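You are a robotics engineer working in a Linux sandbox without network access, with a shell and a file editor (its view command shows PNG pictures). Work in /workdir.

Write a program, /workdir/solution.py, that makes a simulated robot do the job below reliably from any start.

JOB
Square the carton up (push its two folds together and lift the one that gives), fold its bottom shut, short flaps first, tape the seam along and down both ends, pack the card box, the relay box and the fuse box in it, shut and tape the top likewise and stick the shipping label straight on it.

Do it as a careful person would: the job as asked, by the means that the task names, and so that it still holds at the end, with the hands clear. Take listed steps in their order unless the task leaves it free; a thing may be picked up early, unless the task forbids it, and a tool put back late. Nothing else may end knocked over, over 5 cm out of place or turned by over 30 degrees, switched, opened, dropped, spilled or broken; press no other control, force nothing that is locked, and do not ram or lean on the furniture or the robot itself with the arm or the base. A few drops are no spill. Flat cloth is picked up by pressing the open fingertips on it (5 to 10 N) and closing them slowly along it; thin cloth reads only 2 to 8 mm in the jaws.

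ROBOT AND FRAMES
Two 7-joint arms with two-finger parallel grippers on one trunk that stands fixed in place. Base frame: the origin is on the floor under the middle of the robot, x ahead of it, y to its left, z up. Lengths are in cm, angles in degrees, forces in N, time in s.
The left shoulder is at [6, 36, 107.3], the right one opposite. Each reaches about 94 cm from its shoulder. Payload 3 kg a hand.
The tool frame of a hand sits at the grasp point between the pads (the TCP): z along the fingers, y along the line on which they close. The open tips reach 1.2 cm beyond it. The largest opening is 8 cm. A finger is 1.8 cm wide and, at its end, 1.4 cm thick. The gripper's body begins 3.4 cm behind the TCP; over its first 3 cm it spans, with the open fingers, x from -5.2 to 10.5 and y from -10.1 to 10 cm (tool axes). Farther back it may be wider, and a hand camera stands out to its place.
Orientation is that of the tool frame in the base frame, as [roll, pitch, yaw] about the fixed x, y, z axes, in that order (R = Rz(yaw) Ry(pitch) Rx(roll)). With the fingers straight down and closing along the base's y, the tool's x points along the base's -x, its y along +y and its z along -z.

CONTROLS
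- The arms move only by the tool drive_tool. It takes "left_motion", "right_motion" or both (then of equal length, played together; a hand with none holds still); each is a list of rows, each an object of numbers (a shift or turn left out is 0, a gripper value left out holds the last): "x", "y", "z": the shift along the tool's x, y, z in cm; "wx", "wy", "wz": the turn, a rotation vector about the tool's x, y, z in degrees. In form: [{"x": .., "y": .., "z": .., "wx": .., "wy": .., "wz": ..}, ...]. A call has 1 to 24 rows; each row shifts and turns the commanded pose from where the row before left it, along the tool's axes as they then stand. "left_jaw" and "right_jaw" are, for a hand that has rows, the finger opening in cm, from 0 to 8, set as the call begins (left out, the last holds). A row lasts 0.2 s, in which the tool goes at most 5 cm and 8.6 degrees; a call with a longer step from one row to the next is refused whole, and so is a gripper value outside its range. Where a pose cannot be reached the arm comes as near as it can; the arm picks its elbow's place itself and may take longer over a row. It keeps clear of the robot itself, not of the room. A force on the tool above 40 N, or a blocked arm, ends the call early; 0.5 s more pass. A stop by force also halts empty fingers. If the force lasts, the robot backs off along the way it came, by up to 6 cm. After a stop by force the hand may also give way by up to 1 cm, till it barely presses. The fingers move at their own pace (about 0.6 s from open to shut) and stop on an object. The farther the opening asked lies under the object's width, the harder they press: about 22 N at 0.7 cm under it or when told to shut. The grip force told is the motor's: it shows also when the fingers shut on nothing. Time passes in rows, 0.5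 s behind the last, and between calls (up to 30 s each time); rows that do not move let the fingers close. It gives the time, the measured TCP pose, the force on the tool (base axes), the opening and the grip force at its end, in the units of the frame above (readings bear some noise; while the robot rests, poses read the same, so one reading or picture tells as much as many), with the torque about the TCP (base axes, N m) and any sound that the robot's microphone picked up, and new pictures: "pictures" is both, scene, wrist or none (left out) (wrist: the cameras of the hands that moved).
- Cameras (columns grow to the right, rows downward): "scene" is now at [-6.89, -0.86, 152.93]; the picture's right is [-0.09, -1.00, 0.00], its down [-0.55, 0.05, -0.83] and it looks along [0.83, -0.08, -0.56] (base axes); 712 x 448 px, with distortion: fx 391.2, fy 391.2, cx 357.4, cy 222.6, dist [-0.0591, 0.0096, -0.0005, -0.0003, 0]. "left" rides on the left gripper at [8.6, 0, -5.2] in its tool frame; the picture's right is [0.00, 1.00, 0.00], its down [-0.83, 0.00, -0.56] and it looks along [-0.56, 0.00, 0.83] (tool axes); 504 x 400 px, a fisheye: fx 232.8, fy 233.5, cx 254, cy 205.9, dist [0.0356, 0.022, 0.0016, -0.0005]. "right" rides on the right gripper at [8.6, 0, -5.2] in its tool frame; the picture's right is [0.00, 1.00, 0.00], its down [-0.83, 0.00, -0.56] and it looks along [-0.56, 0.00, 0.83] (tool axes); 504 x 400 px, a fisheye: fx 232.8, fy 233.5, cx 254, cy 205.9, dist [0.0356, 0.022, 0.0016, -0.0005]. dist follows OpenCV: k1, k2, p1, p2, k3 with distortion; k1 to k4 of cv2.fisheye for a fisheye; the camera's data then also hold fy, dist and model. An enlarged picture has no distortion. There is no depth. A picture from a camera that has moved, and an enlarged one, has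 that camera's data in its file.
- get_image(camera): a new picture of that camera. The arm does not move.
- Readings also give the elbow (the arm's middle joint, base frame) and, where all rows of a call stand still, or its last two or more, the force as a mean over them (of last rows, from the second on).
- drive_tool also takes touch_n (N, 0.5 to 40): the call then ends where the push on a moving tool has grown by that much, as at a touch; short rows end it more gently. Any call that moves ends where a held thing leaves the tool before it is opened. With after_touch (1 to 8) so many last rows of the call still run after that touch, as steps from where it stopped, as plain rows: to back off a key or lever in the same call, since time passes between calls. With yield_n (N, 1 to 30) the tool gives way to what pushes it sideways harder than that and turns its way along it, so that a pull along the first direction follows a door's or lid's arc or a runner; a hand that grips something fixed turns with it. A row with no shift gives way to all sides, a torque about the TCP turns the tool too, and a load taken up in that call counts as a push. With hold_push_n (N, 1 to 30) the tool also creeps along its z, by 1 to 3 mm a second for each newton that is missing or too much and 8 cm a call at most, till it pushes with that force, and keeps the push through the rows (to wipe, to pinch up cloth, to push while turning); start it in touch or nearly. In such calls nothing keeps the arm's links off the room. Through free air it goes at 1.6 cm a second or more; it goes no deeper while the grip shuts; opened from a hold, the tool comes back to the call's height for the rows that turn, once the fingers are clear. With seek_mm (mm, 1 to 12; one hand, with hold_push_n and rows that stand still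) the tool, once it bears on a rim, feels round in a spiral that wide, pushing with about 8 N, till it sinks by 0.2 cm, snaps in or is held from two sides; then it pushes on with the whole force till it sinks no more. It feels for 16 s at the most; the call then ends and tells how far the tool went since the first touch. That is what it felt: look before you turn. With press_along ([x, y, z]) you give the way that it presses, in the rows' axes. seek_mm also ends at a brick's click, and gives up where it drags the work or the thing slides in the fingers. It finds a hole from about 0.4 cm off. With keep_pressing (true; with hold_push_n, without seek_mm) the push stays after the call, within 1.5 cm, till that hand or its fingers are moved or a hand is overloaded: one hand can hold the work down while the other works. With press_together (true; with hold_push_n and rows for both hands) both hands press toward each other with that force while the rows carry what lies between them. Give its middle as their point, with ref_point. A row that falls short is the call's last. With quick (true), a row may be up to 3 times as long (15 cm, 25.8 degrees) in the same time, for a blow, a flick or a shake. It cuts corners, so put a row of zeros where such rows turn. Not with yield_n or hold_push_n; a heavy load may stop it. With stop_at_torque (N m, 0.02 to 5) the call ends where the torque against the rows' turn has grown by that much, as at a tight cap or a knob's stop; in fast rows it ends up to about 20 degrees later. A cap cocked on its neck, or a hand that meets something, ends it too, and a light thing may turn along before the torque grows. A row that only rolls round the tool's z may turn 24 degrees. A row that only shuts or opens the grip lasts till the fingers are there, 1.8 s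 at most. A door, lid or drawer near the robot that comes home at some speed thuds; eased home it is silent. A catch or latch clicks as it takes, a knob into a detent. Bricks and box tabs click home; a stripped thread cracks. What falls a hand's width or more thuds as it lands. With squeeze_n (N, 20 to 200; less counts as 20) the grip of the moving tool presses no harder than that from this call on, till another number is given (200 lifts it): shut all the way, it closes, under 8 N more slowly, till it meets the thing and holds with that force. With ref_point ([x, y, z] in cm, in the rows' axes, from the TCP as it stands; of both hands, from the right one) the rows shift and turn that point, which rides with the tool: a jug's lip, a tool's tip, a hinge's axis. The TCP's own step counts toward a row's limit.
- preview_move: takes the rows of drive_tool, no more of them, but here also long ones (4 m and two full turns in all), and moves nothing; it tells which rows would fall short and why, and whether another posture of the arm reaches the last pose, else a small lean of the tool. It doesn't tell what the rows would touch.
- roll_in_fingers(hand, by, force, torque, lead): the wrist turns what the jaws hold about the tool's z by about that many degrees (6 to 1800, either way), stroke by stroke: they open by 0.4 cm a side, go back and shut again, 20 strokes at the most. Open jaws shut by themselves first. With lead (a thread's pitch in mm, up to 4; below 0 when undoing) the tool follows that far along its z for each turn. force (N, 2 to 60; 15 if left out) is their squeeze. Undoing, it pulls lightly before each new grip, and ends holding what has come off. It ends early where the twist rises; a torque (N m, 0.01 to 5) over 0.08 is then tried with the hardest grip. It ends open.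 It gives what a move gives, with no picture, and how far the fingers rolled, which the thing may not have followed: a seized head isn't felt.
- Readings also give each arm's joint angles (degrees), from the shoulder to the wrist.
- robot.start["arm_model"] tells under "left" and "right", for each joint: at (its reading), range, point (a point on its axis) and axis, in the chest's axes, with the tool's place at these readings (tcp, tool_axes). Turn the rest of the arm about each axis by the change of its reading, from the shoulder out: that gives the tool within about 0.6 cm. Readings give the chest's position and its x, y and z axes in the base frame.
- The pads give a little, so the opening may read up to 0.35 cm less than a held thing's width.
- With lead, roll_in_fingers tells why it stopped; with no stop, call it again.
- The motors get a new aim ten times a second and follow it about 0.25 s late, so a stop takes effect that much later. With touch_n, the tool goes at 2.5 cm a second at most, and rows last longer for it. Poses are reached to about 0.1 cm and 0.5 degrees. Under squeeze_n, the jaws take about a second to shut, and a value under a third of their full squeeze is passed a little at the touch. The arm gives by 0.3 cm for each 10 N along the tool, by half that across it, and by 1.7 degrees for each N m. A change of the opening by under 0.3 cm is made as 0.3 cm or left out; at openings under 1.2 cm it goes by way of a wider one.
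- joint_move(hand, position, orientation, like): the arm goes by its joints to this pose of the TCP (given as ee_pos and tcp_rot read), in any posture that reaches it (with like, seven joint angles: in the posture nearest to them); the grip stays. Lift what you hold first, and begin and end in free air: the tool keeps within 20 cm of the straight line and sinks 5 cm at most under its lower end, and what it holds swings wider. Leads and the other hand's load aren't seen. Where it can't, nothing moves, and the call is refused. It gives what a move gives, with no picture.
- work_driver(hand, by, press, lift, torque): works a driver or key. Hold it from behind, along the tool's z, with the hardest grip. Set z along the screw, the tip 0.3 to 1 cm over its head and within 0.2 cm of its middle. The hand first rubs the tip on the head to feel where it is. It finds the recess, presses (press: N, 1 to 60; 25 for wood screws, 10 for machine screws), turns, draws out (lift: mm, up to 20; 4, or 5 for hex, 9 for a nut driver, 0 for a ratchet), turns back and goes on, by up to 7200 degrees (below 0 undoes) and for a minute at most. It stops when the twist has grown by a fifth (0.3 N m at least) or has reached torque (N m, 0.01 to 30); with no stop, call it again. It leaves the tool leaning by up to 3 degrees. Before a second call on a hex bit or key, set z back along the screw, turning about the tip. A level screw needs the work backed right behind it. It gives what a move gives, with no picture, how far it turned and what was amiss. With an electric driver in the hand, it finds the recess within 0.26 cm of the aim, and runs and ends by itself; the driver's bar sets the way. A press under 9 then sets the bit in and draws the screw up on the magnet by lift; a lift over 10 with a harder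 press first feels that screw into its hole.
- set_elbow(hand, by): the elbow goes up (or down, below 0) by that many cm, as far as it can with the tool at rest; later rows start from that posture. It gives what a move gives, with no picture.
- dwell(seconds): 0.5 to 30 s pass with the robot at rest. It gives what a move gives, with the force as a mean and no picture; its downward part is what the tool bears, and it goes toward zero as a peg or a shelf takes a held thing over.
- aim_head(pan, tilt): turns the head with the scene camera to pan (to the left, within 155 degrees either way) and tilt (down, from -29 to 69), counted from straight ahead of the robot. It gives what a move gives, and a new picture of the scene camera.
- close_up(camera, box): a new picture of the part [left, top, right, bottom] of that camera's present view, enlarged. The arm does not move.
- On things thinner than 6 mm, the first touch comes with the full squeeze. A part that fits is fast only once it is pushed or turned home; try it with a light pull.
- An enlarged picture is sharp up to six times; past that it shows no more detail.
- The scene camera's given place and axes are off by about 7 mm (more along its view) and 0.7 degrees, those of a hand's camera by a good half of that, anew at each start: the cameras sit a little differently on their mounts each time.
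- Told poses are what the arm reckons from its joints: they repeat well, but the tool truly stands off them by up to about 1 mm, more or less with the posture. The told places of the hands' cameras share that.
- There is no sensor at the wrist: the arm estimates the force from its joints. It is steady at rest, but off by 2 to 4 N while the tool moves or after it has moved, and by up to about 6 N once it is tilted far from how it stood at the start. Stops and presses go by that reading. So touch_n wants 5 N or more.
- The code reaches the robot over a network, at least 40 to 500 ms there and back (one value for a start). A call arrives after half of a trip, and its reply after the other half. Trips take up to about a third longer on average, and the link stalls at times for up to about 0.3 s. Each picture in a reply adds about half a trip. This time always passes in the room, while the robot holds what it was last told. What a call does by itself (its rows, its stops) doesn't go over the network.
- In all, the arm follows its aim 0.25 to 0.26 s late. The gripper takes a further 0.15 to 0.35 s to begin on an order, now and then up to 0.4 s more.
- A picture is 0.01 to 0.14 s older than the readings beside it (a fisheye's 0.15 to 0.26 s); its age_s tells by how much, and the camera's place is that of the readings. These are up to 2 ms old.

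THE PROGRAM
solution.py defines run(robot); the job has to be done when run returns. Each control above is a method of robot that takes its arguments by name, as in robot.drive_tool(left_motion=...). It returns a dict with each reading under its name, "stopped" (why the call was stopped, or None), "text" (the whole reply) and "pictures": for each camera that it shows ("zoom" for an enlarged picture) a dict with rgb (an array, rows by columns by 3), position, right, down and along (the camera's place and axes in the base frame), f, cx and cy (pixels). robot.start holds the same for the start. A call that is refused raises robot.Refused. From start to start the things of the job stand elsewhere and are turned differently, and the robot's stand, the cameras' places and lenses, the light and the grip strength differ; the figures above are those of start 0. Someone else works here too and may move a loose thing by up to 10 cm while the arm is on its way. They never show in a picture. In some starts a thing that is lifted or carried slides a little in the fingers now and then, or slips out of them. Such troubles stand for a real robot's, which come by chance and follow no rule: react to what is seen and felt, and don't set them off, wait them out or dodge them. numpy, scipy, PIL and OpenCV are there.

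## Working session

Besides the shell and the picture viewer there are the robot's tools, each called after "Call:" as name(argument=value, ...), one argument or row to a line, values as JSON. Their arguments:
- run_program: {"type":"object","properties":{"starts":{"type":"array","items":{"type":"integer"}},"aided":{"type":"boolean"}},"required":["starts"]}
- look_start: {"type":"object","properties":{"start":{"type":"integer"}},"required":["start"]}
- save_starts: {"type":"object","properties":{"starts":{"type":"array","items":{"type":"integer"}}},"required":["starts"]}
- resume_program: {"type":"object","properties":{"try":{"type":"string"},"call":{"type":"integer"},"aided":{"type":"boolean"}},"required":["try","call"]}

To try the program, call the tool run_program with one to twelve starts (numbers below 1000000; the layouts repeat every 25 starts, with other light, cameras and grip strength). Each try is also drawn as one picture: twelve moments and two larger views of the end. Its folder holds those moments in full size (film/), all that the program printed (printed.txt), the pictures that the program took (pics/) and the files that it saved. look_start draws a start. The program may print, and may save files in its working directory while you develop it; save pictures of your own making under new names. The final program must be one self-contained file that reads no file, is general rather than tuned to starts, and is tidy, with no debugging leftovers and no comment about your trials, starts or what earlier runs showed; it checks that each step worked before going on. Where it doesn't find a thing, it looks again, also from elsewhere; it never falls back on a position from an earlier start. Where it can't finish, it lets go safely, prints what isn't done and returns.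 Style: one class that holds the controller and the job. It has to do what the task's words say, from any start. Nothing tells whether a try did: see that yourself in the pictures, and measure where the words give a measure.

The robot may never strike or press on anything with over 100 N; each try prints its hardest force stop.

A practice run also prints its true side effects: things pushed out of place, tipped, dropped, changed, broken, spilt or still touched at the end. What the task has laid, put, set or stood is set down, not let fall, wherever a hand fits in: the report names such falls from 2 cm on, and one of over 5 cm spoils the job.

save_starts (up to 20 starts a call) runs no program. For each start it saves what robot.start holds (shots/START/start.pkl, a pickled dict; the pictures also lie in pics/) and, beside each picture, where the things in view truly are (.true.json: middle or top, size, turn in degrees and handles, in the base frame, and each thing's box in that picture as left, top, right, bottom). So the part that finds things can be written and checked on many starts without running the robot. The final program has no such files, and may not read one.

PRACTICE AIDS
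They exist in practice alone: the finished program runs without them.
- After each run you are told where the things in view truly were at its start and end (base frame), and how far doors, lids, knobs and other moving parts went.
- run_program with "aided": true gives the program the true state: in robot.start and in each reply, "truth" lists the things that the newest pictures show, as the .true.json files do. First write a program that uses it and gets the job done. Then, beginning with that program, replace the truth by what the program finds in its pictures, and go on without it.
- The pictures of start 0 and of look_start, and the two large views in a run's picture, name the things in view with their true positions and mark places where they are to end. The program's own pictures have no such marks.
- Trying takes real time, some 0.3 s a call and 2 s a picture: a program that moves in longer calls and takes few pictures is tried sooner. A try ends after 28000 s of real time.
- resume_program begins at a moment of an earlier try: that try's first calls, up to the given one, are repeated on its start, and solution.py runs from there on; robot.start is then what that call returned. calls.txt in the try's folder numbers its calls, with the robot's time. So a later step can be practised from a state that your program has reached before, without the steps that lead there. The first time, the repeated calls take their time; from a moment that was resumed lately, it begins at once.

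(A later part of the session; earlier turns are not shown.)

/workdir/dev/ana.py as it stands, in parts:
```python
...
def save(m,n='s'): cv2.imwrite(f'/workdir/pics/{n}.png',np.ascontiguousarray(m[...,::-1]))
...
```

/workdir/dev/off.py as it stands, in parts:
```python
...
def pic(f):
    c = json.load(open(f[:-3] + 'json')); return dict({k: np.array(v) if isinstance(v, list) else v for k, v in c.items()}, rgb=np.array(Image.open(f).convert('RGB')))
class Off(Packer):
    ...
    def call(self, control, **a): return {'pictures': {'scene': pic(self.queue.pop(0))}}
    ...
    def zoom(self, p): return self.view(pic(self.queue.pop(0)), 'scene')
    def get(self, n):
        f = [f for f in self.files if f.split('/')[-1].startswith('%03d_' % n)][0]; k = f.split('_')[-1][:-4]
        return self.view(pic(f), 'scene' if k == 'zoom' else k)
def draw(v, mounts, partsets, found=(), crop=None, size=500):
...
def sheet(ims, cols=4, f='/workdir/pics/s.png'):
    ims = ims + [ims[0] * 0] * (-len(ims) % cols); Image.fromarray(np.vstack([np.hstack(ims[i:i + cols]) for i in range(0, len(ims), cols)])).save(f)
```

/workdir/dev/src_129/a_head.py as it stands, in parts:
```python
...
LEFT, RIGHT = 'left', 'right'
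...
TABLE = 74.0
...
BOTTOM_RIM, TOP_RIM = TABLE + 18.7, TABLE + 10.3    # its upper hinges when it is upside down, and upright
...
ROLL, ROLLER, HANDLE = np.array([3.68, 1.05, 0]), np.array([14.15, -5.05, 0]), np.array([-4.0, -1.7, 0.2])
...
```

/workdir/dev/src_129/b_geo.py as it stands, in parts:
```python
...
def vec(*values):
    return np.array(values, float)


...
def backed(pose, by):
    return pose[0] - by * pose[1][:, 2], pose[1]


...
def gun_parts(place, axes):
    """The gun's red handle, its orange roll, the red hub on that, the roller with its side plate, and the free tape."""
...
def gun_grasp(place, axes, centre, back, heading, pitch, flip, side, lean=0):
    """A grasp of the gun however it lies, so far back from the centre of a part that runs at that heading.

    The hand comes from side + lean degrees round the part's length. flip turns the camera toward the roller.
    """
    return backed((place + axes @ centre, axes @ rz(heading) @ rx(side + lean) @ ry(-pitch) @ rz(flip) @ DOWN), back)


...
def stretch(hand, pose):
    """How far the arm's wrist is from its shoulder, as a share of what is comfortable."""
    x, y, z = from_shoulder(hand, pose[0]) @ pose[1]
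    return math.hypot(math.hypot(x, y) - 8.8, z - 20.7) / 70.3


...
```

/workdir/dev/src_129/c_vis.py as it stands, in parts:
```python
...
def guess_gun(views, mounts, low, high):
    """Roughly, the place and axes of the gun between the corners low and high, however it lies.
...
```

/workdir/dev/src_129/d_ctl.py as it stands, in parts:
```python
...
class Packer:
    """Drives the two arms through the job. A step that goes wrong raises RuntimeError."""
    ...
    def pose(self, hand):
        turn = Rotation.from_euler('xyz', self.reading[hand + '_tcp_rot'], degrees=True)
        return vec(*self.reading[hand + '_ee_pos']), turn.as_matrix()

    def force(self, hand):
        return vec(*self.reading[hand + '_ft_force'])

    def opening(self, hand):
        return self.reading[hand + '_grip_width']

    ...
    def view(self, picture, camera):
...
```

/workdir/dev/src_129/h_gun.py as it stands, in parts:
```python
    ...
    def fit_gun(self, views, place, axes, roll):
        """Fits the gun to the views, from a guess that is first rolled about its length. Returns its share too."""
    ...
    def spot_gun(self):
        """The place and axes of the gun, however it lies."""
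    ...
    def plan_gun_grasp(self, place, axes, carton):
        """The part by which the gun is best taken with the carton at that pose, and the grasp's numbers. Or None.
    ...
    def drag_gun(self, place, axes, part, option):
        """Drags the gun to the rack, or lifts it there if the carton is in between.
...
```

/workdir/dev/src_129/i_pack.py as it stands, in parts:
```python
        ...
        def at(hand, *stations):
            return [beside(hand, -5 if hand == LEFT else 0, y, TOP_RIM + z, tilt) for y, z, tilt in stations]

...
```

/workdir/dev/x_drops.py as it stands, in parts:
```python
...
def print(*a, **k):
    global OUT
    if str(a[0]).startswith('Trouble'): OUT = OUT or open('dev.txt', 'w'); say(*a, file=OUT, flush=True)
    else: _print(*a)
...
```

```bash
cd /workdir && ls runs/132_start128 && ls runs/132_start128/pics | grep png | tr '\n' ' '; cat dev/build.py; cat dev/hook.py 2>/dev/null; ls dev
```

```text
calls.txt
film
film.png
pics
printed.txt
solution.py
000_left.png 000_right.png 000_scene.png 005_scene.png 008_right.png 012_right.png 016_right.png 021_left.png 025_left.png 028_left.png 031_zoom.png 032_zoom.png 033_zoom.png 034_zoom.png 035_zoom.png 036_zoom.png 041_left.png 052_left.png 058_left.png 068_left.png 074_left.png 085_left.png 094_left.png 096_right.png 115_left.png 117_right.png 141_zoom.png 148_left.png 150_right.png 171_zoom.png 177_left.png 179_right.png 188_zoom.png 189_zoom.png 194_right.png 203_zoom.png 209_left.png 211_right.png 220_zoom.png 221_zoom.png 222_zoom.png 223_zoom.png 224_zoom.png 229_right.png 236_left.png 241_zoom.png 247_zoom.png 248_zoom.png 252_right.png 255_right.png 258_right.png 266_left.png 268_right.png 281_zoom.png 282_zoom.png 283_zoom.png 286_right.png 290_right.png 293_right.png 304_zoom.png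 305_zoom.png 308_right.png 311_right.png 314_right.png 325_zoom.png 326_zoom.png 329_right.png 333_right.png 336_right.png 347_zoom.png 348_zoom.png 351_right.png 354_right.png 357_right.png 368_zoom.png 369_zoom.png 372_right.png 375_right.png 378_right.png 389_zoom.png 390_zoom.png 393_right.png 396_right.png 399_right.png 410_zoom.png 411_zoom.png 414_right.png 417_right.png 420_right.png 431_zoom.png 432_zoom.png 435_right.png 438_right.png 441_right.png 446_zoom.png 447_zoom.png 450_right.png 453_right.png 456_right.png 467_zoom.png 468_zoom.png 471_right.png 474_right.png 477_right.png #!/usr/bin/env python3
# build.py final | dev [LAST] [RUN STAGE] | exp RUN CALL < snippet (defines EXP(self))
import sys,glob,pickle,zlib,base64,os
src=''.join(open(f).read() for f in sorted(glob.glob('/workdir/src/*.py'))); a=sys.argv
enc=lambda st:base64.b64encode(zlib.compress(pickle.dumps(st))).decode()
run=lambda n:sorted(glob.glob(f'/workdir/runs/{n}*'))[0]
if a[1]=='exp':
    d=run(a[2]); n=int(a[3])
    if os.path.exists(d+'/at.pkl'): at,head=pickle.load(open(d+'/at.pkl','rb')); st=dict(at[n],head=head,stage=0)
    else: st=pickle.load(open(d+'/state1.pkl','rb')); st['calls']=n; del st['aim']
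    src+=open('/workdir/dev/hook.py').read()+f'LAST=99\nSTATE={enc(st)!r}\n'+sys.stdin.read(); print('resume',os.path.basename(d),'call',n)
elif a[1]=='dev':
    last=int(a[2]) if len(a)>2 else 99; s=''
    if len(a)>3:
        d=run(a[3]); st=pickle.load(open(f'{d}/state{a[4]}.pkl','rb')); s=enc(st); print('resume',os.path.basename(d),'call',st['calls'])
    src+=open('/workdir/dev/hook.py').read()+f'LAST={last}\nSTATE={s!r}\n'
open('/workdir/solution.py','w').write(src); compile(src,'s','exec'); print(src.count('\n'),'lines')


# ================= dev hook
AT = {}
import copy, pickle, base64, zlib, time, traceback, sys
np.set_printoptions(precision=2, suppress=True, linewidth=200)
_refine, _search = refine, search
say = print; OUT = None
def print(*a, **k):
    global OUT
    OUT = OUT or open('dev.txt', 'w'); say(*a, file=OUT, flush=True)
    if EXP is not None or LOUD or str(a[0]).startswith(('FAILED', 'Not done', 'Trouble', 'The ', 'SLID', 'WHERE', 'DRIFT')): say(*a)
LOUD = False; WATCH = False
def refine(views, *a, **k):
    r = _refine(views, *a, **k); f = sys._getframe(1)
    print('   fit', f.f_locals.get('name', f.f_code.co_name), '+'.join(v['camera'][0] for v in views), r[0][-4:] if len(r[0]) > 8 else r[0].round(1), '%.2f' % r[1], DEV.err(f.f_locals.get('name'), r[0]))
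    mounts = a[0](r[0]) if callable(a[0]) else a[0]; hidden = a[5] if len(a) > 5 else ()
    for j, v in enumerate(views):
        im = np.ascontiguousarray(v['rgb'][..., ::-1])
        for parts, colour in a[1](r[0]):
            eye, axes = eye_of(v, mounts); number, place, axis = edge_points(parts, 0.5); pts = points_of(parts, number, place)
            nrm = unit(np.cross(parts[number, :, axis], pts - eye)); A, B = (pierced(parts, eye, pts + sd * 0.01 * nrm) for sd in (1, -1))
            for P, col in ((pts[A != B], (0, 0, 255)), (points_of(parts, *outline(v, mounts, parts, colour, 0.3, hidden)[:2]), (0, 255, 0))):
                for u, w in zip(*pixels(v, mounts, P)): cv2.circle(im, (int(np.clip(u, -9, 9999)), int(np.clip(w, -9, 9999))), 1, col, -1)
        cv2.imwrite('fit%03d_%d.jpg' % (DEV.calls, j), im)
    return r
def search(*a, **k):
    r = _search(*a, **k); print('   search', r[0], '%.2f' % r[1]); return r
class Dev(Packer):
    calls = 0; T = {}
    held = {}
    def moment(self, hand): return vec(*self.reading[hand + '_moment'])
    def let_go(self):
        e = sys.exc_info()[2] or None
        self.call('get_image', camera='scene'); print('   at trouble', self.flaps()); super().let_go()
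    def watch(self, r):
        for h in HANDS:
            if not self.holds(h): self.held.pop(h, None); continue
            p, R = self.pose(h)
            for t in r.get('truth') or []:
                if t['name'] in (*BOXES, 'red tape gun') and np.linalg.norm(vec(*t['centre']) - p) < (10 if 'gun' in t['name'] else 5.5):
                    rel = (vec(*t['centre']) - p) @ R; old = self.held.setdefault(h, rel)
                    if np.linalg.norm(rel - old) > 0.45: print('   slid #%d' % self.calls, t['name'], (rel - old).round(1), [f.name + str(f.lineno) for f in traceback.extract_stack()[-6:-3]]); self.held[h] = rel
    def call(self, control, **a):
        if WATCH and control == 'drive_tool' and (any(self.holds(h) for h in HANDS) or a.get('squeeze_n') == 20) and sys._getframe(2).f_code.co_name != 'press': a['pictures'] = 'scene'
        try: r = super().call(control, **a)
        except self.robot.Refused as e:
            print('REFUSED', control, e); raise
        self.calls += 1; AT[self.calls] = copy.deepcopy({k: self.__dict__[k] for k in self.__dict__ if k not in ('robot', 'reading', 'head', 'heard')})
        if control == 'joint_move': AT[self.calls]['aim'][a['hand']] = self.pose(a['hand'])
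        for t in r.get('truth') or []: self.T[t['name']] = t
        if control == 'drive_tool': self.watch(r)
        f = sys._getframe(1); chain = []
        while f:
            if f.f_locals.get('self') is self and f.f_code.co_name not in ('move', 'together', 'work', 'call', '<lambda>', '<genexpr>'): chain.append('%s:%d' % (f.f_code.co_name, f.f_lineno))
            f = f.f_back
        lines = [l[:230] for l in r['text'].split('\n') if any(k in l for k in ('out of reach', 'leant', 'heard', 'would meet', 'stopped in', 'left the'))]
        if control in ('drive_tool', 'joint_move'):
            hs = [h for h in HANDS if h + '_motion' in a or a.get('hand') == h]
            LOG.write('%d %s %s %s\n' % (self.calls, control[0], '<'.join(chain[:3]), ' | '.join('%s %s F%s M%s w%.2f q%s' % (h[0], self.pose(h)[0].round(1), self.force(h).round(0), r[h + '_moment'], self.opening(h), np.round(r[h + '_joint angles']).astype(int)) for h in hs)) + ''.join('      > %s\n' % l for l in lines)); LOG.flush()
        if r['stopped'] or any('heard' not in l for l in lines): print('  #%d' % self.calls, '<'.join(chain[:2]), r['stopped'] and r['stopped'][:110] or lines)
        return r
    def err(self, name, p):
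        t = self.T.get({'gun': 'red tape gun', 'label': 'shipping label'}.get(name, name))
        if not t or len(p) not in (3, 8): return ''
        p = p[:3]
        c, yaw = vec(*t['centre']), t['yaw'] + 90 * (name == 'label')
        if name == 'carton':
            if not self.rim: yaw += 90
            else:
                c = c + 8.67 * min((rz(yaw + 90)[:, 0], rz(yaw - 90)[:, 0]), key=lambda d: np.hypot(*(c + 8.67 * d - p)[:2]))
        return 'err %s' % vec(*(p - c)[:2], wrap(p[2] - yaw, 180)).round(1)
    def show(self, tag='', cam='scene'):
        self.T.clear(); self.call('get_image', camera=cam); t = self.T.get('carton', {})
        print(tag, ' | '.join('%s F%s' % (self.pose(h)[0].round(1), self.force(h).round(0)) for h in HANDS), self.flaps(), t.get('centre'), t.get('yaw'))
    def flaps(self):
        return ' '.join('%s=%.0f' % (''.join(w[0] for w in n.split()[1:3]), t['now']) for n, t in sorted(self.T.items(), key=lambda i: i[0].split()[-2:]) if 'now' in t)
    def work(self):
        first = 0
        if STATE:
            state = pickle.loads(zlib.decompress(base64.b64decode(STATE))); first = state.pop('stage')
            if 'form' in state:
                f = state.pop('form'); state['rim'], state['angles'] = (None, vec(f[1], 0, 0, 0, 0)) if len(f) == 2 else (f[1], vec(90, *f[2]))
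            self.__dict__.update(state); self.things = dict(self.things)
        for i, (what, step) in list(enumerate(self.steps()))[first:LAST] if EXP is None else [(first, ('exp', lambda: EXP(self)))]:
            t0 = time.time()
            def traced(step=step):
                try: step()
                except RuntimeError as e:
                    print('   raised #%d' % self.calls, [(f.name, f.lineno) for f in traceback.extract_tb(e.__traceback__)][-5:]); raise
            try:
                if EXP is not None: step()
                elif not self.perform(traced): raise RuntimeError('given up')
            except Exception as e:
                print('FAILED', what, repr(e)[:200], [(f.name, f.lineno) for f in traceback.extract_tb(e.__traceback__)][-4:]); self.call('get_image', camera='scene'); print(self.flaps()); return
            print('== %d %s: call %d t %.0f real %.0f' % (i, what, self.calls, self.reading.get('clock', 0), time.time() - t0), self.flaps())
            self.done = i + 1; state = {k: v for k, v in self.__dict__.items() if k not in ('robot', 'reading')}
            state.update(stage=i + 1, head={k: (v[..., :0] if k == 'rgb' else v) for k, v in self.head.items() if k != 'image'})
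            pickle.dump(state, open('state%d.pkl' % (i + 1), 'wb'))
def run(robot):
    global DEV, LOG
    LOG = open('log.txt', 'w'); DEV = Dev(robot); DEV.work(); say('end at stage', DEV.__dict__.get('done'))
    pickle.dump((AT, {k: (v[..., :0] if k == 'rgb' else v) for k, v in DEV.head.items() if k != 'image'}), open('at.pkl', 'wb'))
EXP = None
_likeness = likeness
def likeness(rgb, colour):
    r = _likeness(rgb, colour); f = sys._getframe(1)
    if f.f_code.co_name == 'expect': print('   flap', f.f_locals['there'], r.size, '%.2f' % np.nanmean(r))
    return r
def _gun(self):
    self.T.clear(); self.call('get_image', camera='scene'); t = self.T.get('red tape gun')
    p, R = self.pose(RIGHT); G = R @ (ry(-19.7) @ DOWN).T
    if t: print('   gun centre off', (vec(*t['centre']) - p) @ G + HANDLE, 'handle', (vec(*t['handles'][0]) - p) @ G + HANDLE - (-9.35, -1.68, 0))
Dev.gun = _gun
def lab(self, s):
    self.T.clear(); self.call('get_image', camera='scene'); t = self.T.get('shipping label', {})
    c = self.things['carton']; p = vec(*t.get('centre', (0, 0, 0))); loc = (p - (*c[:2], 0)) @ rz(c[2])
    print(s, loc.round(1), 'yaw', round(wrap(t.get('yaw', 0) + 90 - c[2], 180), 1), 'tilt', t.get('tilt'), t.get('foot_top_z'), self.force(LEFT).round(0), self.force(RIGHT).round(0), self.opening(LEFT), self.heard); self.heard = ''
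    if t: self.zoom([p + (8, 8, 3), p - (8, 8, 3), p + (8, -8, 0), p + (-8, 8, 0)])
def _where(self, tag=''):
    heard = self.heard
    self.call('get_image', camera='scene'); t = self.T.get('red tape gun')
    if not t: return
    ce, ha = vec(*t['centre']), vec(*t['handles'][0]); p, R = self.pose(RIGHT); G = R @ HOLD.T
    u = ce - ha - G[:, 1] * ((ce - ha) @ G[:, 1]); roller = ce + unit(u) * 14.15 - 5.05 * G[:, 1]
    w = 'bottom' if self.rim == BOTTOM_RIM else 'top'
    a, b = (vec(*self.T['carton %s %s flap' % (k, w)]['centre']) for k in ('front', 'back'))
    yaw = wrap(self.T['carton']['yaw'], 180)
    print('WHERE', tag, 'roller', ((roller - (a + b) / 2) @ rz(yaw)).round(2), 'true drift %.2f' % -((roller - p) @ G[:, 2] + 0.2), self.force(RIGHT).round(1), heard.count('rip'), 'snap' in heard); self.heard = heard
Dev.where = _where
ana.py
build.py
cal.pkl
drops.py
ed.py
ends.py
far2.txt
far_poses.txt
fits.py
gunsets.pkl
hook.py
kin.py
last.py
lay.py
lean.pkl
lib.py
lib0.py
log.sh
mk.sh
off.py
plan.py
seq.py
sheet.py
src_078
src_083
src_087
src_098
src_105
src_111
src_112
src_117
src_122
src_127
src_129
sv.py
t1.py
t14.py
t15.py
t16.py
t17.py
t18.py
t19.py
t2.py
t20.py
t21.py
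t22.py
t23.py
t24.py
t25.py
t26.py
t27.py
t28.py
t29.py
t3.py
t4.py
t5.py
t6.py
t7.py
t8.py
t9.py
tapes.py
vt.py
x_box.py
x_drop.py
x_drops.py
x_far.py
x_label.py
x_retr.py
x_tape.py
x_tmp.py
```

```bash
cd /workdir && python3 dev/seq.py 132_start128 236 336 zoom,right 300 && cat dev/off.py dev/x_retr.py dev/x_drops.py dev/t23.py; cat src/z_run.py
```

```text
23
# offline replay of vision on a try's pictures
import glob, json, pickle, os, sys
from PIL import Image
exec(''.join(open(f).read() for f in sorted(glob.glob('/workdir/src/*.py'))))
np.set_printoptions(precision=2, suppress=True, linewidth=200)
def pic(f):
    c = json.load(open(f[:-3] + 'json')); return dict({k: np.array(v) if isinstance(v, list) else v for k, v in c.items()}, rgb=np.array(Image.open(f).convert('RGB')))
class Off(Packer):
    def __init__(self, run):
        self.d = glob.glob(f'/workdir/runs/{run}*')[0]
        class R: start = {h + k: v for h in HANDS for k, v in (('_tcp_rot', (180, 0, 0)), ('_ee_pos', (40, 0, 110)))}
        super().__init__(R); self.files = sorted(glob.glob(self.d + '/pics/*.png')); self.queue = [f for f in self.files if '/000_' not in f]
        if os.path.exists(self.d + '/cal.pkl'): self.__dict__.update(pickle.load(open(self.d + '/cal.pkl', 'rb')))
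        else:
            self.calibrate()
            profile = np.nanmedian(colours_at(self.head, self.mounts, floor_plan((49, -12), (140, 350), 0.1))[..., 1], 1)
            self.front = 49 + 0.1 * np.argmax(profile[:-6] - profile[6:])
            pickle.dump({k: self.__dict__[k] for k in ('mounts', 'grey', 'front')}, open(self.d + '/cal.pkl', 'wb'))
        self.things = {}
    def park(self, *a): pass
    def visit(self, *a): pass
    def call(self, control, **a): return {'pictures': {'scene': pic(self.queue.pop(0))}}
    def look(self, hand): return self.view(pic(self.queue.pop(0)), hand)
    def zoom(self, p): return self.view(pic(self.queue.pop(0)), 'scene')
    def get(self, n):
        f = [f for f in self.files if f.split('/')[-1].startswith('%03d_' % n)][0]; k = f.split('_')[-1][:-4]
        return self.view(pic(f), 'scene' if k == 'zoom' else k)
def draw(v, mounts, partsets, found=(), crop=None, size=500):
    pts = np.vstack([skeleton(p) for p in partsets]); u, w = pixels(v, mounts, pts if crop is None else crop)
    cu, cw, r = (u.min() + u.max()) / 2, (w.min() + w.max()) / 2, max(np.ptp(u), np.ptp(w)) * 0.6; s = size / 2 / r
    im = cv2.warpAffine(v['rgb'], np.array([[s, 0, size / 2 - s * cu], [0, s, size / 2 - s * cw]]), (size, size), flags=cv2.INTER_CUBIC)
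    eye = eye_of(v, mounts)[0]; P = []
    for parts in partsets:
        number, place, axis = edge_points(parts, 0.25); p = points_of(parts, number, place)
        nrm = unit(np.cross(parts[number, :, axis], p - eye)); A, B = (pierced(parts, eye, p + sd * 0.01 * nrm) for sd in (1, -1)); P.append(p[A != B])
    for Q, col in [(np.vstack(P), (0, 0, 255))] + [(f, (0, 255, 0)) for f in found]:
        for a, b in zip(*pixels(v, mounts, Q)): cv2.circle(im, (int(np.clip(size / 2 + s * (a - cu), -9, 9999)), int(np.clip(size / 2 + s * (b - cw), -9, 9999))), 1, col, -1)
    return im
def sheet(ims, cols=4, f='/workdir/pics/s.png'):
    ims = ims + [ims[0] * 0] * (-len(ims) % cols); Image.fromarray(np.vstack([np.hstack(ims[i:i + cols]) for i in range(0, len(ims), cols)])).save(f)
_spot, _plan = Packer.spot_gun, Packer.plan_gun_grasp
def spot(self):
    p, A = _spot(self); print('  spot #%d' % self.calls, p.round(1), Rotation.from_matrix(A).as_euler('xyz', degrees=True).round(0), 'carton', self.things['carton'].round(0)); return p, A
def plan(self, p, A, carton):
    r = _plan(self, p, A, carton)
    if r: print('  option', carton.round(0), r[0], (float(r[1][0][0]), *r[1][1:]))
    return r
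Packer.spot_gun, Packer.plan_gun_grasp = spot, plan
_print = print
def print(*a, **k):
    if not str(a[0]).startswith(('   fit', '   search', '   at trouble')): _print(*a)
def EXP(self):
    self.let_go()
    print('RESULT', any(self.attempt(self.retrieve, 'gun') for _ in range(6)))

# ---- drop tests: lets the gun fall at random moments of its carrying moves
import random as _random
_call = Dev.call; BUDGET = {}; RES = []; RNG = None
def _drop_call(self, control, **a):
    global RNG
    RNG = RNG or _random.Random(int(abs(self.robot.start['left_ee_pos'][0] * 1000 + self.robot.start['right_ee_pos'][1] * 7777)) + SEED)
    if control == 'drive_tool' and 'right_motion' in a and self.load == 'gun' and self.holds(RIGHT):
        f = sys._getframe(2); rows = a['right_motion']; kind = None; name = f.f_code.co_name
        if name == 'lay_tape': kind = 'out' if sys._getframe(1).f_locals['first'] == 0 else 'side'
        elif name == 'lay_gun_back' and len(rows) > 12 and 'touch_n' not in a and sys._getframe(1).f_locals['turn'] == 6: kind = 'back'
        key = (kind, self.rim)
        if kind and BUDGET.setdefault(key, PLAN[kind]()) > 0:
            BUDGET[key] -= 1
            k = RNG.randint(*{'out': (6, len(rows) - 1), 'side': (1, max(len(rows) - 1, 1)), 'back': (len(rows) * 2 // 3, len(rows) - 1)}[kind])
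            _call(self, control, **dict(a, right_motion=rows[:k]))
            _call(self, control, right_motion=rows[k:k + 4] + [{}] * 3, right_jaw=RNG.choice((2.8, 3.4, 4.5)))
            _call(self, control, right_motion=[{}] * 6, right_jaw=8.0)
            self.aim[RIGHT] = self.pose(RIGHT); print('DROP', kind, 'row', k, 'of', len(rows), 'call', self.calls); RES.append([kind, None])
            raise RuntimeError('test drop')
    return _call(self, control, **a)
Dev.call = _drop_call
_spot, _plan, _retrieve = Packer.spot_gun, Packer.plan_gun_grasp, Packer.retrieve
def spot(self):
    p, A = _spot(self); t = self.T.get('red tape gun', {})
    print('  spot #%d' % self.calls, p.round(1), Rotation.from_matrix(A).as_euler('xyz', degrees=True).round(0), 'true', t.get('centre'), 'carton', self.things['carton'].round(0)); return p, A
def plan(self, p, A, carton):
    r = _plan(self, p, A, carton)
    if r and carton is self.things['carton']: part, o = r; print('  option', part, o and (float(o[0][0]), *o[3:], o[1], o[2]))
    return r
_slide = Packer.slide_carton
def slide(self, goal, from_above=False):
    print('  slide', goal.round(0), from_above); _slide(self, goal, from_above)
Packer.slide_carton = slide
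def retrieve(self, name):
    t0 = self.reading['clock']; _retrieve(self, name); print('RETRIEVED', name, '%.0f s' % (self.reading['clock'] - t0))
    if RES and name == 'gun': RES[-1][1] = True
def perform(self, step):
    for _ in range(14):
        if self.attempt(step): return True
        lost = self.load
        if lost and not any(self.attempt(self.retrieve, lost) for _ in range(6)): break
    return False
Packer.spot_gun, Packer.plan_gun_grasp, Packer.retrieve, Packer.perform = spot, plan, retrieve, perform
_print = print
def print(*a, **k):
    global OUT
    if str(a[0]).startswith('Trouble'): OUT = OUT or open('dev.txt', 'w'); say(*a, file=OUT, flush=True)
    else: _print(*a)
_run = run
def run(robot):
    try: _run(robot)
    finally: say('drops', len(RES), 'recovered', sum(bool(r[1]) for r in RES))
PLAN = {'out': lambda: 1, 'side': lambda: 1, 'back': lambda: 0}
import glob,pickle,time
exec(''.join(open(f).read() for f in sorted(glob.glob('/workdir/src/*.py'))))
np.set_printoptions(precision=1, suppress=True)
D=pickle.load(open('/workdir/dev/lean.pkl','rb'))
o=Packer.__new__(Packer); o.angles=vec(90,45,90,45,90); o.rolled=dict.fromkeys(ZONES,0); o.missed=set(); o.front=54.9; o.bench=vec(67.7,-20,-6.5)
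cases=[(p,A) for p,A,c in list(D.values())[::2]]
for x,y,z,*e in ((96,-17,77.5,98,1,-5),(91,-7,80,51,-18,57),(72,-1,80,-166,20,165),(90,-27,76.7,178,-5,-90),(90,-34,76.7,178,-5,-88),(88,-26,76.7,178,-3,-81),(73,-34,82,-90,29,-62),(100,-36,76.7,179,-1,-93),(88,-23,79,-92,-23,173)):
    cases.append((vec(x,y,z),Rotation.from_euler('xyz',e,degrees=True).as_matrix()))
for rim in BOTTOM_RIM,TOP_RIM:
  o.rim=rim
  for p,A in cases:
    o.things={'carton':o.bench,'label':vec(86.8,-3.4,-8)}
    if rim==BOTTOM_RIM: o.things.update({'fuse box':vec(81.5,12,134),'card box':vec(67,25,0)})
    t=time.time(); s=[]
    for _ in range(4):
        r=o.plan_gun_grasp(p,A,o.things['carton'])
        if r: s.append((r[0],*r[1][1:])); break
        m=o.plan_room(p,A); s.append(m)
        if not m: break
        o.things['carton']=m[0]
    print(p,s,round(time.time()-t,1))

    # ------------------------------------------------------------ the whole job

    def steps(self):
        return [('find the things', self.survey), ('square the carton up', self.square_up),
                ('stand it upside down', self.stand_up), ('fold the short bottom flaps', self.fold_short_flaps),
                ('turn the carton lengthwise', self.spin), ('fold the long bottom flaps', self.fold_long_flaps),
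                ('tape the bottom', self.tape), ('turn the carton upright', self.turn_over),
                ('open its top', self.spread_flaps), ('pack the boxes', self.pack_boxes),
                ('fold the short top flaps', self.fold_top_short_flaps),
                ('fold the long top flaps', self.fold_top_long_flaps), ('tape the top', self.tape),
                ('lay the label on', self.lay_label), ('press it down', self.press_label),
                ('put the gun in its place', self.slide_gun_home)]

    def retrieve(self, name):
        """Looks for what has left the hands in some unknown way."""
        self.load = name
        if any(map(self.holds, HANDS)):
            self.let_go()
        if name == 'gun':
            self.retrieve_gun()
        elif not self.seek(name):
            if self.rim != TOP_RIM or not self.fell_in(name):
                raise RuntimeError(f'the {name} is lost')
            del self.things[name]
        self.load = None

    def attempt(self, action, *arguments):
        """Returns whether the action went well. If it did not, the hands are taken clear."""
        try:
            action(*arguments)
            return True
        except Exception as trouble:
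            print(f'Trouble: {trouble}')
        try:
            self.let_go()
        except Exception as trouble:
            print(f'The hands are not clear: {trouble}')
        return False

    def perform(self, step):
        """Does a step, and begins it again if it goes wrong. Returns whether it is done."""
        for _ in range(5):
            if self.attempt(step):
                return True
            lost = self.load
            if lost and not any(self.attempt(self.retrieve, lost) for _ in range(10)):
                break
        return False

    def work(self):
        steps = self.steps()
        while steps and self.perform(steps[0][1]):
            del steps[0]
        print('Not done: ' + ', '.join(what for what, _ in steps) if steps else 'The job is done.')


def run(robot):
    Packer(robot).work()
```

View /workdir/pics/s.png

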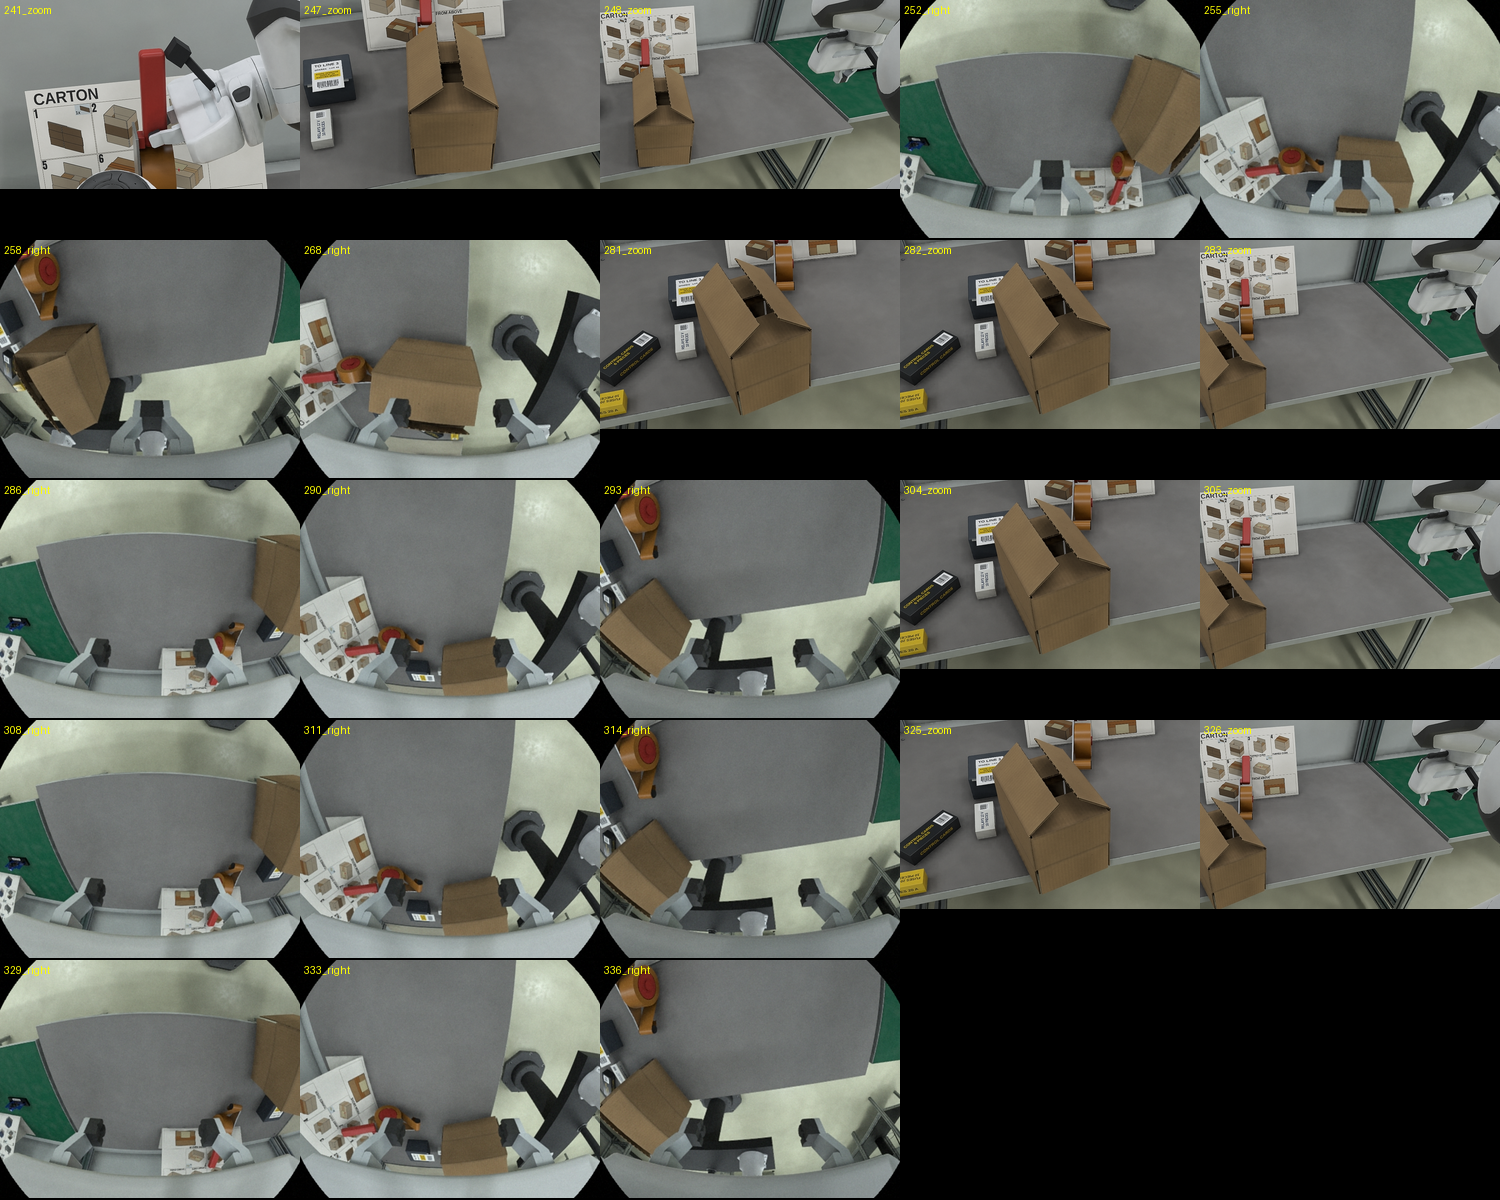

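```bash
cd /workdir && cat > dev/t30.py <<'E'
exec(open('/workdir/dev/off.py').read())
o=Off('132_start128')
o.rim=BOTTOM_RIM; o.angles=vec(90,50,90,50,90); o.bench=vec(67.5,-20,-6); o.rack=vec(o.front+14,-60,-15)
o.things={'label':vec(86.8,6,0),'card box':vec(71.2,22.6,-45),'relay box':vec(74.3,9,0),'fuse box':vec(57.8,27,90),'carton':vec(62.4,-7,14)}
print(o.front)
out=[]
for z,ns in ((283,(286,290,293)),(305,(308,311,314)),(326,(329,333,336)),(348,(351,354,357)),(369,(372,375,378)),(468,(471,474,477))):
    views=[o.get(z)]+[o.get(n) for n in ns]
    low, high = vec(o.front - 3, -88, TABLE), vec(100, -10, TABLE + 26)
    guess = guess_gun(views, o.mounts, low, high)
    fits = [o.fit_gun(views, *guess, roll) for roll in (0, 35, -35)]
    p,A,share=max(fits,key=lambda f:f[2])
    print(z,p,Rotation.from_matrix(A).as_euler('xyz',degrees=True),round(share,2),'roller',p+A@ROLLER,'roll',p+A@ROLL)
    r=o.plan_gun_grasp(p,A,o.things['carton']); print('   ',r)
    if r:
        g=gun_grasp(p,A,*r[1]); print('   grasp',g[0],g[1][:,2],g[1][:,1],'stretch',stretch(RIGHT,g), stretch(RIGHT,backed(g,10)))
    if z==283: sheet([draw(v,o.mounts,gun_parts(p,A)[:4]) for v in views],4); pickle.dump((p,A),open('/workdir/dev/g128.pkl','wb'))
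E
python3 dev/t30.py
```

```text
54.8
283 [ 98.9  -22.08  81.82] [-87.42  26.25 167.98] 0.9 roller [ 84.36 -18.75  80.09] roll [ 96.12 -21.53  79.25]
    ('roller', (array([14.15, -5.05,  0.  ]), 0.3, 0, 20, 270, 90, -22))
   grasp [ 84.31 -18.83  80.37] [ 0.15  0.29 -0.95] [-0.99  0.09 -0.13] stretch 0.9675306112110953 0.9327210923207006
305 [ 99.5  -22.27  81.86] [-88.19  27.98 164.55] 0.91 roller [ 85.22 -18.16  79.68] roll [ 96.84 -21.57  79.21]
    ('roller', (array([14.15, -5.05,  0.  ]), 1, 0, 20, 270, 90, -22))
   grasp [ 85.03 -18.44  80.62] [ 0.19  0.28 -0.94] [-0.98  0.15 -0.16] stretch 0.9671617156762992 0.9250831643640861
326 [100.27 -22.36  82.02] [-87.85  30.25 165.51] 0.9 roller [ 86.02 -18.48  79.25] roll [ 97.69 -21.73  79.26]
    ('roller', (array([14.15, -5.05,  0.  ]), 0.3, 0, 10, 270, 90, -35))
   grasp [ 85.9  -18.61  79.49] [ 0.39  0.45 -0.8 ] [-0.92  0.14 -0.37] stretch 0.9385820771347692 0.8580228803891506
348 [101.01 -22.43  82.2 ] [-87.75  32.52 166.34] 0.91 roller [ 86.83 -18.78  78.85] roll [ 98.53 -21.87  79.34]
    ('roller', (array([14.15, -5.05,  0.  ]), 0.3, 0, 10, 270, 90, -35))
   grasp [ 86.7  -18.92  79.09] [ 0.42  0.45 -0.79] [-0.91  0.12 -0.41] stretch 0.9461944244010335 0.8614263418484973
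369 [100.2  -22.15  82.15] [-87.34  32.73 167.42] 0.82 roller [ 85.97 -18.73  78.74] roll [ 97.72 -21.64  79.28]
    ('roller', (array([14.15, -5.05,  0.  ]), 0.3, 0, 10, 270, 90, -35))
   grasp [ 85.84 -18.86  78.98] [ 0.41  0.45 -0.79] [-0.91  0.11 -0.41] stretch 0.9357027949232859 0.8512425953715954
468 [ 98.87 -22.    82.93] [-91.66  57.42 168.93] 0.95 roller [ 87.19 -19.86  73.73] roll [ 97.8  -21.76  79.27]
    None
```

View /workdir/pics/s.png

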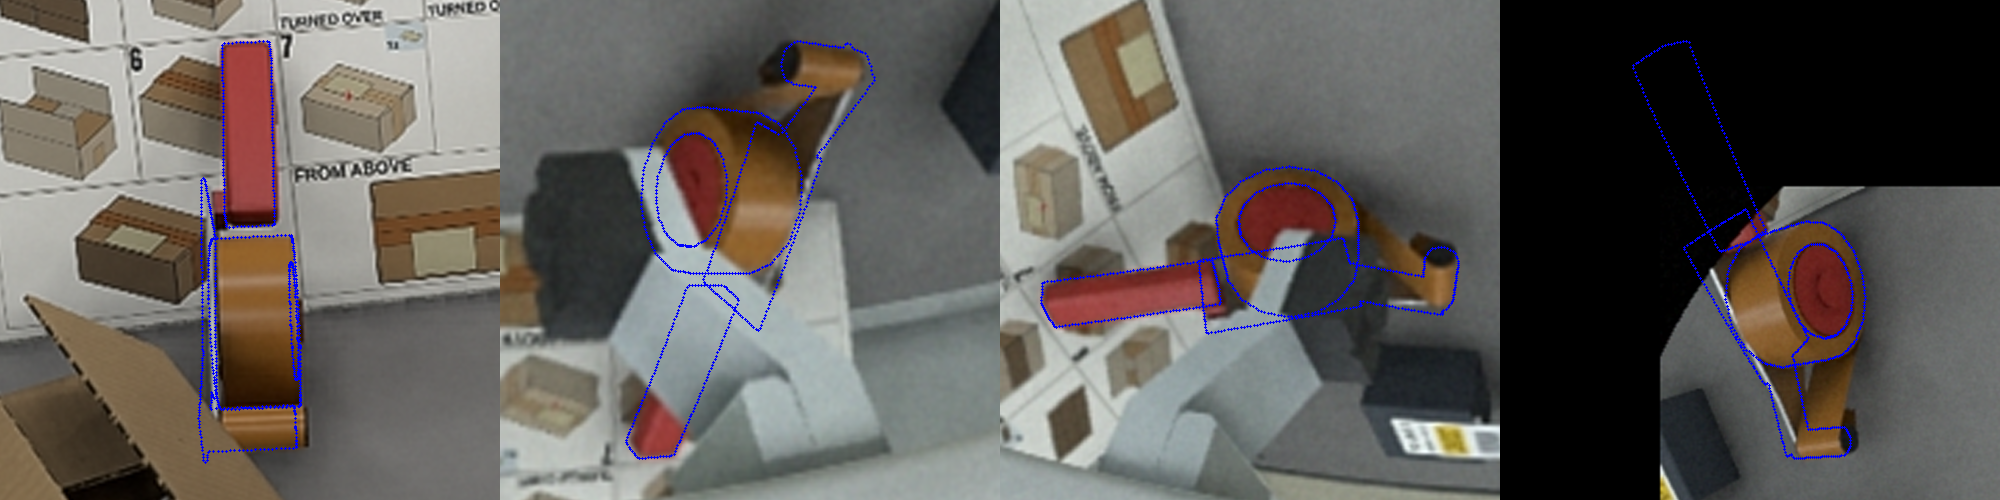

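```bash
cd /workdir && cat > dev/mkat.py <<'E'
# state for resuming a final-build try: mkat.py
exec(open('/workdir/dev/off.py').read())
o=Off('132_start128')
head=o.view(pic(o.d+'/pics/005_scene.png'),'scene')
head={k:(v[...,:0] if k=='rgb' else v) for k,v in head.items() if k!='image'}
st=dict(mounts=o.mounts,grey=o.grey,front=o.front,left_edge=38.0,rim=BOTTOM_RIM,angles=vec(90,50,90,50,90),bench=vec(67.6,-20,-6.3),rack=vec(o.front+14,-60,-15),
 things={'label':vec(86.8,6,0),'card box':vec(71.2,22.6,-45),'relay box':vec(74.3,9,0),'fuse box':vec(57.8,27,90),'carton':vec(62.4,-7,14),'gun':vec(77,-60,10)},load='gun',gun_home=vec(77,-60,10))
pickle.dump(({241:dict(st,calls=241), 210:dict(st,calls=210,things=dict(st['things'],carton=vec(67.6,-20,-6.3)))},head),open(o.d+'/at.pkl','wb'))
E
python3 dev/mkat.py && python3 dev/build.py exp 132_start128 241 <<'E'
_spot, _plan = Packer.spot_gun, Packer.plan_gun_grasp
_clasp=Packer.clasp
def clasp(self,*a,**k):
    self.call('get_image',camera='right'); r=_clasp(self,*a,**k); print('clasp',r,self.opening(RIGHT),self.pose(RIGHT)[0]); self.call('get_image',camera='right'); self.zoom([(80,-30,74),(100,-10,95)]); return r
Packer.clasp=clasp
_print = print
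def print(*a, **k):
    if not str(a[0]).startswith(('   search', '   at trouble')): _print(*a)
def EXP(self):
    p,A=self.spot_gun(); print(p,Rotation.from_matrix(A).as_euler('xyz', degrees=True), self.T.get('red tape gun'))
    plan=self.plan_gun_grasp(p,A,self.things['carton']); print(plan)
    try: self.drag_gun(p,A,*plan)
    except RuntimeError as e: print(e, self.pose(RIGHT)[0], self.force(RIGHT)); self.call('get_image',camera='right'); self.zoom([(80,-30,74),(100,-10,95)])
E
```

```text
resume 132_start128 call 241
1911 lines
```

Call:
resume_program(
  try="132_start128",
  call=241,
  aided=true,
)

```text
start 128: the program ran to its end; ended at 456 s after 21 calls; force stops 0; side effects: none; picture: runs/133_start128/film.png
truly, at the start (base frame, cm): carton middle [73.8, -18.5, 74.2], turned -90.0 degrees; card box middle [68.3, 0.0, 75.8], turned 4.0 degrees; carton inside top [69.3, -18.5, 82.8], turned -90.0 degrees; relay box middle [67.3, 8.5, 75.4], turned -4.0 degrees; fuse box middle [59.5, 19.2, 75.6], turned 5.0 degrees; shipping label middle [86.8, 6.0, 81.5], turned -90.0 degrees; carton front bottom flap middle [64.4, -18.5, 74.2], turned to 0.0 degrees (shut 90.0, open 0.0); carton left bottom flap middle [64.8, -15.0, 74.9], turned to 0.0 degrees (shut 90.0, open 0.0); carton back bottom flap middle [64.4, -35.5, 75.2], turned to 0.0 degrees (shut 90.0, open 0.0); carton right bottom flap middle [64.8, -39.0, 74.5], turned to -0.0 degrees (shut 90.0, open 0.0); carton left wall middle [73.8, -15.0, 74.9], turned to 2.0 degrees (shut 90.0, open 0.0); carton back wall middle [73.8, -35.5, 75.2], turned to 178.0 degrees (shut 90.0, open 0.0); label feeder middle [89.4, 6.0, 77.7], turned -90.0 degrees; carton left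 top flap middle [82.8, -15.0, 74.9], turned to 0.0 degrees (shut 90.0, open 0.0); carton front top flap middle [83.2, -18.5, 74.2], turned to 0.0 degrees (shut 90.0, open 0.0); carton back top flap middle [83.2, -35.5, 75.2], turned to 0.0 degrees (shut 90.0, open 0.0)
truly, at the end (base frame, cm): carton middle [60.2, 1.4, 87.6], turned -166.0 degrees; card box middle [71.2, 22.6, 75.8], turned -45.0 degrees; carton inside top [62.4, -7.0, 92.1], turned -166.0 degrees; relay box middle [74.3, 9.0, 75.4], turned 0.0 degrees; fuse box middle [57.8, 27.0, 75.6], turned 90.0 degrees; shipping label middle [86.8, 6.0, 81.5], turned -90.0 degrees; red tape gun middle [99.5, -22.4, 81.9], turned 166.0 degrees; carton left top flap middle [74.0, -4.1, 78.7], turned to 1.0 degrees (shut 90.0, open 0.0); carton left wall middle [74.1, -4.1, 87.6], turned to 89.1 degrees (shut 90.0, open 0.0); carton back top flap middle [64.3, -15.6, 78.3], turned to -1.4 degrees (shut 90.0, open 0.0); carton back wall middle [64.3, -15.5, 87.6], turned to 90.9 degrees (shut 90.0, open 0.0); carton left bottom flap middle [69.9, -5.1, 92.5], turned to 88.0 degrees (shut 90.0, open 0.0); label feeder middle [89.4, 6.0, 77.7], turned -90.0 degrees; carton back bottom flap middle [63.5, -12.2, 95.4], turned to 50.9 degrees (shut 90.0, open 0.0); leaflet middle [113.6, -26.9, 87.3], turned -93.0 degrees; carton front top flap middle [60.3, 1.3, 78.3], turned to 1.6 degrees (shut 90.0, open 0.0)
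truly, parts that move: carton front bottom flap turns from 90 (shut) to 0 (open) degrees: 0 at the start, 0 to 90.3 on the way, 51 at the end; carton left bottom flap turns from 90 (shut) to 0 (open) degrees: 0 at the start, 0 to 165.1 on the way, 88 at the end; carton back bottom flap turns from 90 (shut) to 0 (open) degrees: 0 at the start, -0.2 to 90.3 on the way, 50.9 at the end; carton right bottom flap turns from 90 (shut) to 0 (open) degrees: -0 at the start, -0 to 167.3 on the way, 88 at the end; carton left wall turns from 90 (shut) to 0 (open) degrees: 2 at the start, 2 to 134 on the way, 89.1 at the end; carton back wall turns from 90 (shut) to 0 (open) degrees: 178 at the start, 46 to 178 on the way, 90.9 at the end; carton left top flap turns from 90 (shut) to 0 (open) degrees: 0 at the start, 0 to 1 on the way, 1 at the end; carton front top flap turns from 90 (shut) to 0 (open) degrees: 0 at the start, 0 to 2.9 on the way, 1.6 at the end
   fit carton s [62.2 -7.1 14.  89.  50.7 90.4 51.1 89.5] 0.82 err [-0.1 -0.1 -0. ]
   fit fit_gun s+r+r+r [-0.5 -0.2  1.   1.9 -2.3  7.1] 0.88 
   fit fit_gun s+r+r+r [-0.   0.  -0.   0.3  0.4  0.7] 0.91 
   fit fit_gun s+r+r+r [ -0.4   0.1   0.9 -29.6 -11.1   7.9] 0.85 
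   fit fit_gun s+r+r+r [-0.1 -0.1  0.1 -2.1 -0.6  1.3] 0.88 
   fit fit_gun s+r+r+r [-0.4 -0.3  0.8 31.9  6.2  5.7] 0.94 
   fit fit_gun s+r+r+r [ 0.   0.   0.   0.5 -0.4  0.1] 0.88 
[ 98.87 -22.09  81.84] [-87.62  26.24 168.15] {'name': 'red tape gun', 'centre': [99.0, -22.1, 81.8], 'size': [30.7, 12.5, 5.8], 'yaw': 169.0, 'tilt': 90, 'foot_top_z': [69.4, 94.1], 'handles': [[106.5, -23.5, 87.5]]}
('roller', (array([14.15, -5.05,  0.  ]), 0.3, 0, 20, 270, 90, -22))
clasp False 0.0 [ 84.29 -18.96  80.4 ]
the gun is not in the hand [ 84.31 -18.96  80.45] [ 0.7  0.1 -0.6]
== 0 exp: call 262 t 456 real 36 bw=91 bb=51 lb=88 fb=51 rb=88 lw=89 lt=1 bt=-1 ft=2
end at stage 1
```

```bash
cd /workdir && ls runs/133_start128/pics | grep png | tr '\n' ' '; cat runs/133_start128/log.txt | cut -c1-220 | tail -12; python3 - <<'E'
from PIL import Image; import glob
fs=sorted(glob.glob('/workdir/runs/133_start128/pics/*.png'))[-5:]
W=Image.new('RGB',(1800,1000))
for k,f in enumerate(fs):
    i=Image.open(f); i.thumbnail((600,500)); i=i.resize((600,int(600*i.height/i.width))) if i.width<600 and i.width>i.height else i; W.paste(i,(k%3*600,k//3*500))
W.save('/workdir/pics/s.png')
E
```

```text
283_zoom.png 284_zoom.png 287_right.png 290_right.png 294_right.png 298_right.png 300_right.png 301_zoom.png 303_right.png 304_zoom.png 244 j swing:707<reach:724<visit:734 r [ 60.1 -52.  107.4] F[0. 0. 2.] M[-0.13, 0.22, 0.03] w6.99 q[-20   3   4 115   0  62 -16]
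247 j swing:707<reach:724<visit:734 r [ 72.  -54.  107.3] F[ 0.  2. -1.] M[-0.32, 0.02, 0.05] w6.99 q[ -20   24    6   85   -3   71 -104]
250 j swing:707<reach:724<visit:734 r [ 77.  -48.  107.3] F[ 1. -1.  0.] M[0.06, 0.09, -0.01] w6.99 q[ -22   34   19   71  -11   77 -174]
253 j swing:707<reach:724<grasp_gun:1344 r [ 82.8 -21.7 107.4] F[ 0.  0. -2.] M[-0.08, 0.01, -0.04] w6.99 q[ -2  40  15  66   7  65 -80]
254 d reach:729<grasp_gun:1344<drag_gun:1358 r [ 82.9 -21.8  89.9] F[ 1.  0. -0.] M[-0.22, 0.14, -0.05] w7.99 q[ -3  49  15  76   7  46 -84]
255 d close_on_gun:1255<grasp_gun:1345<drag_gun:1358 r [ 84.3 -19.   80.4] F[1. 0. 1.] M[-0.11, 0.14, -0.01] w7.99 q[  1  63  14  65   5  42 -83]
257 d grip:685<clasp:689<clasp:1902 r [ 84.3 -19.   80.4] F[ 1. -1.  0.] M[0.02, 0.2, 0.0] w0.00 q[  1  63  14  65   5  42 -83]
260 d grip:685<close_on_gun:1256<grasp_gun:1345 r [ 84.3 -19.   80.4] F[ 1.  0. -1.] M[-0.07, 0.18, -0.03] w7.97 q[  1  63  14  65   5  42 -83]
```

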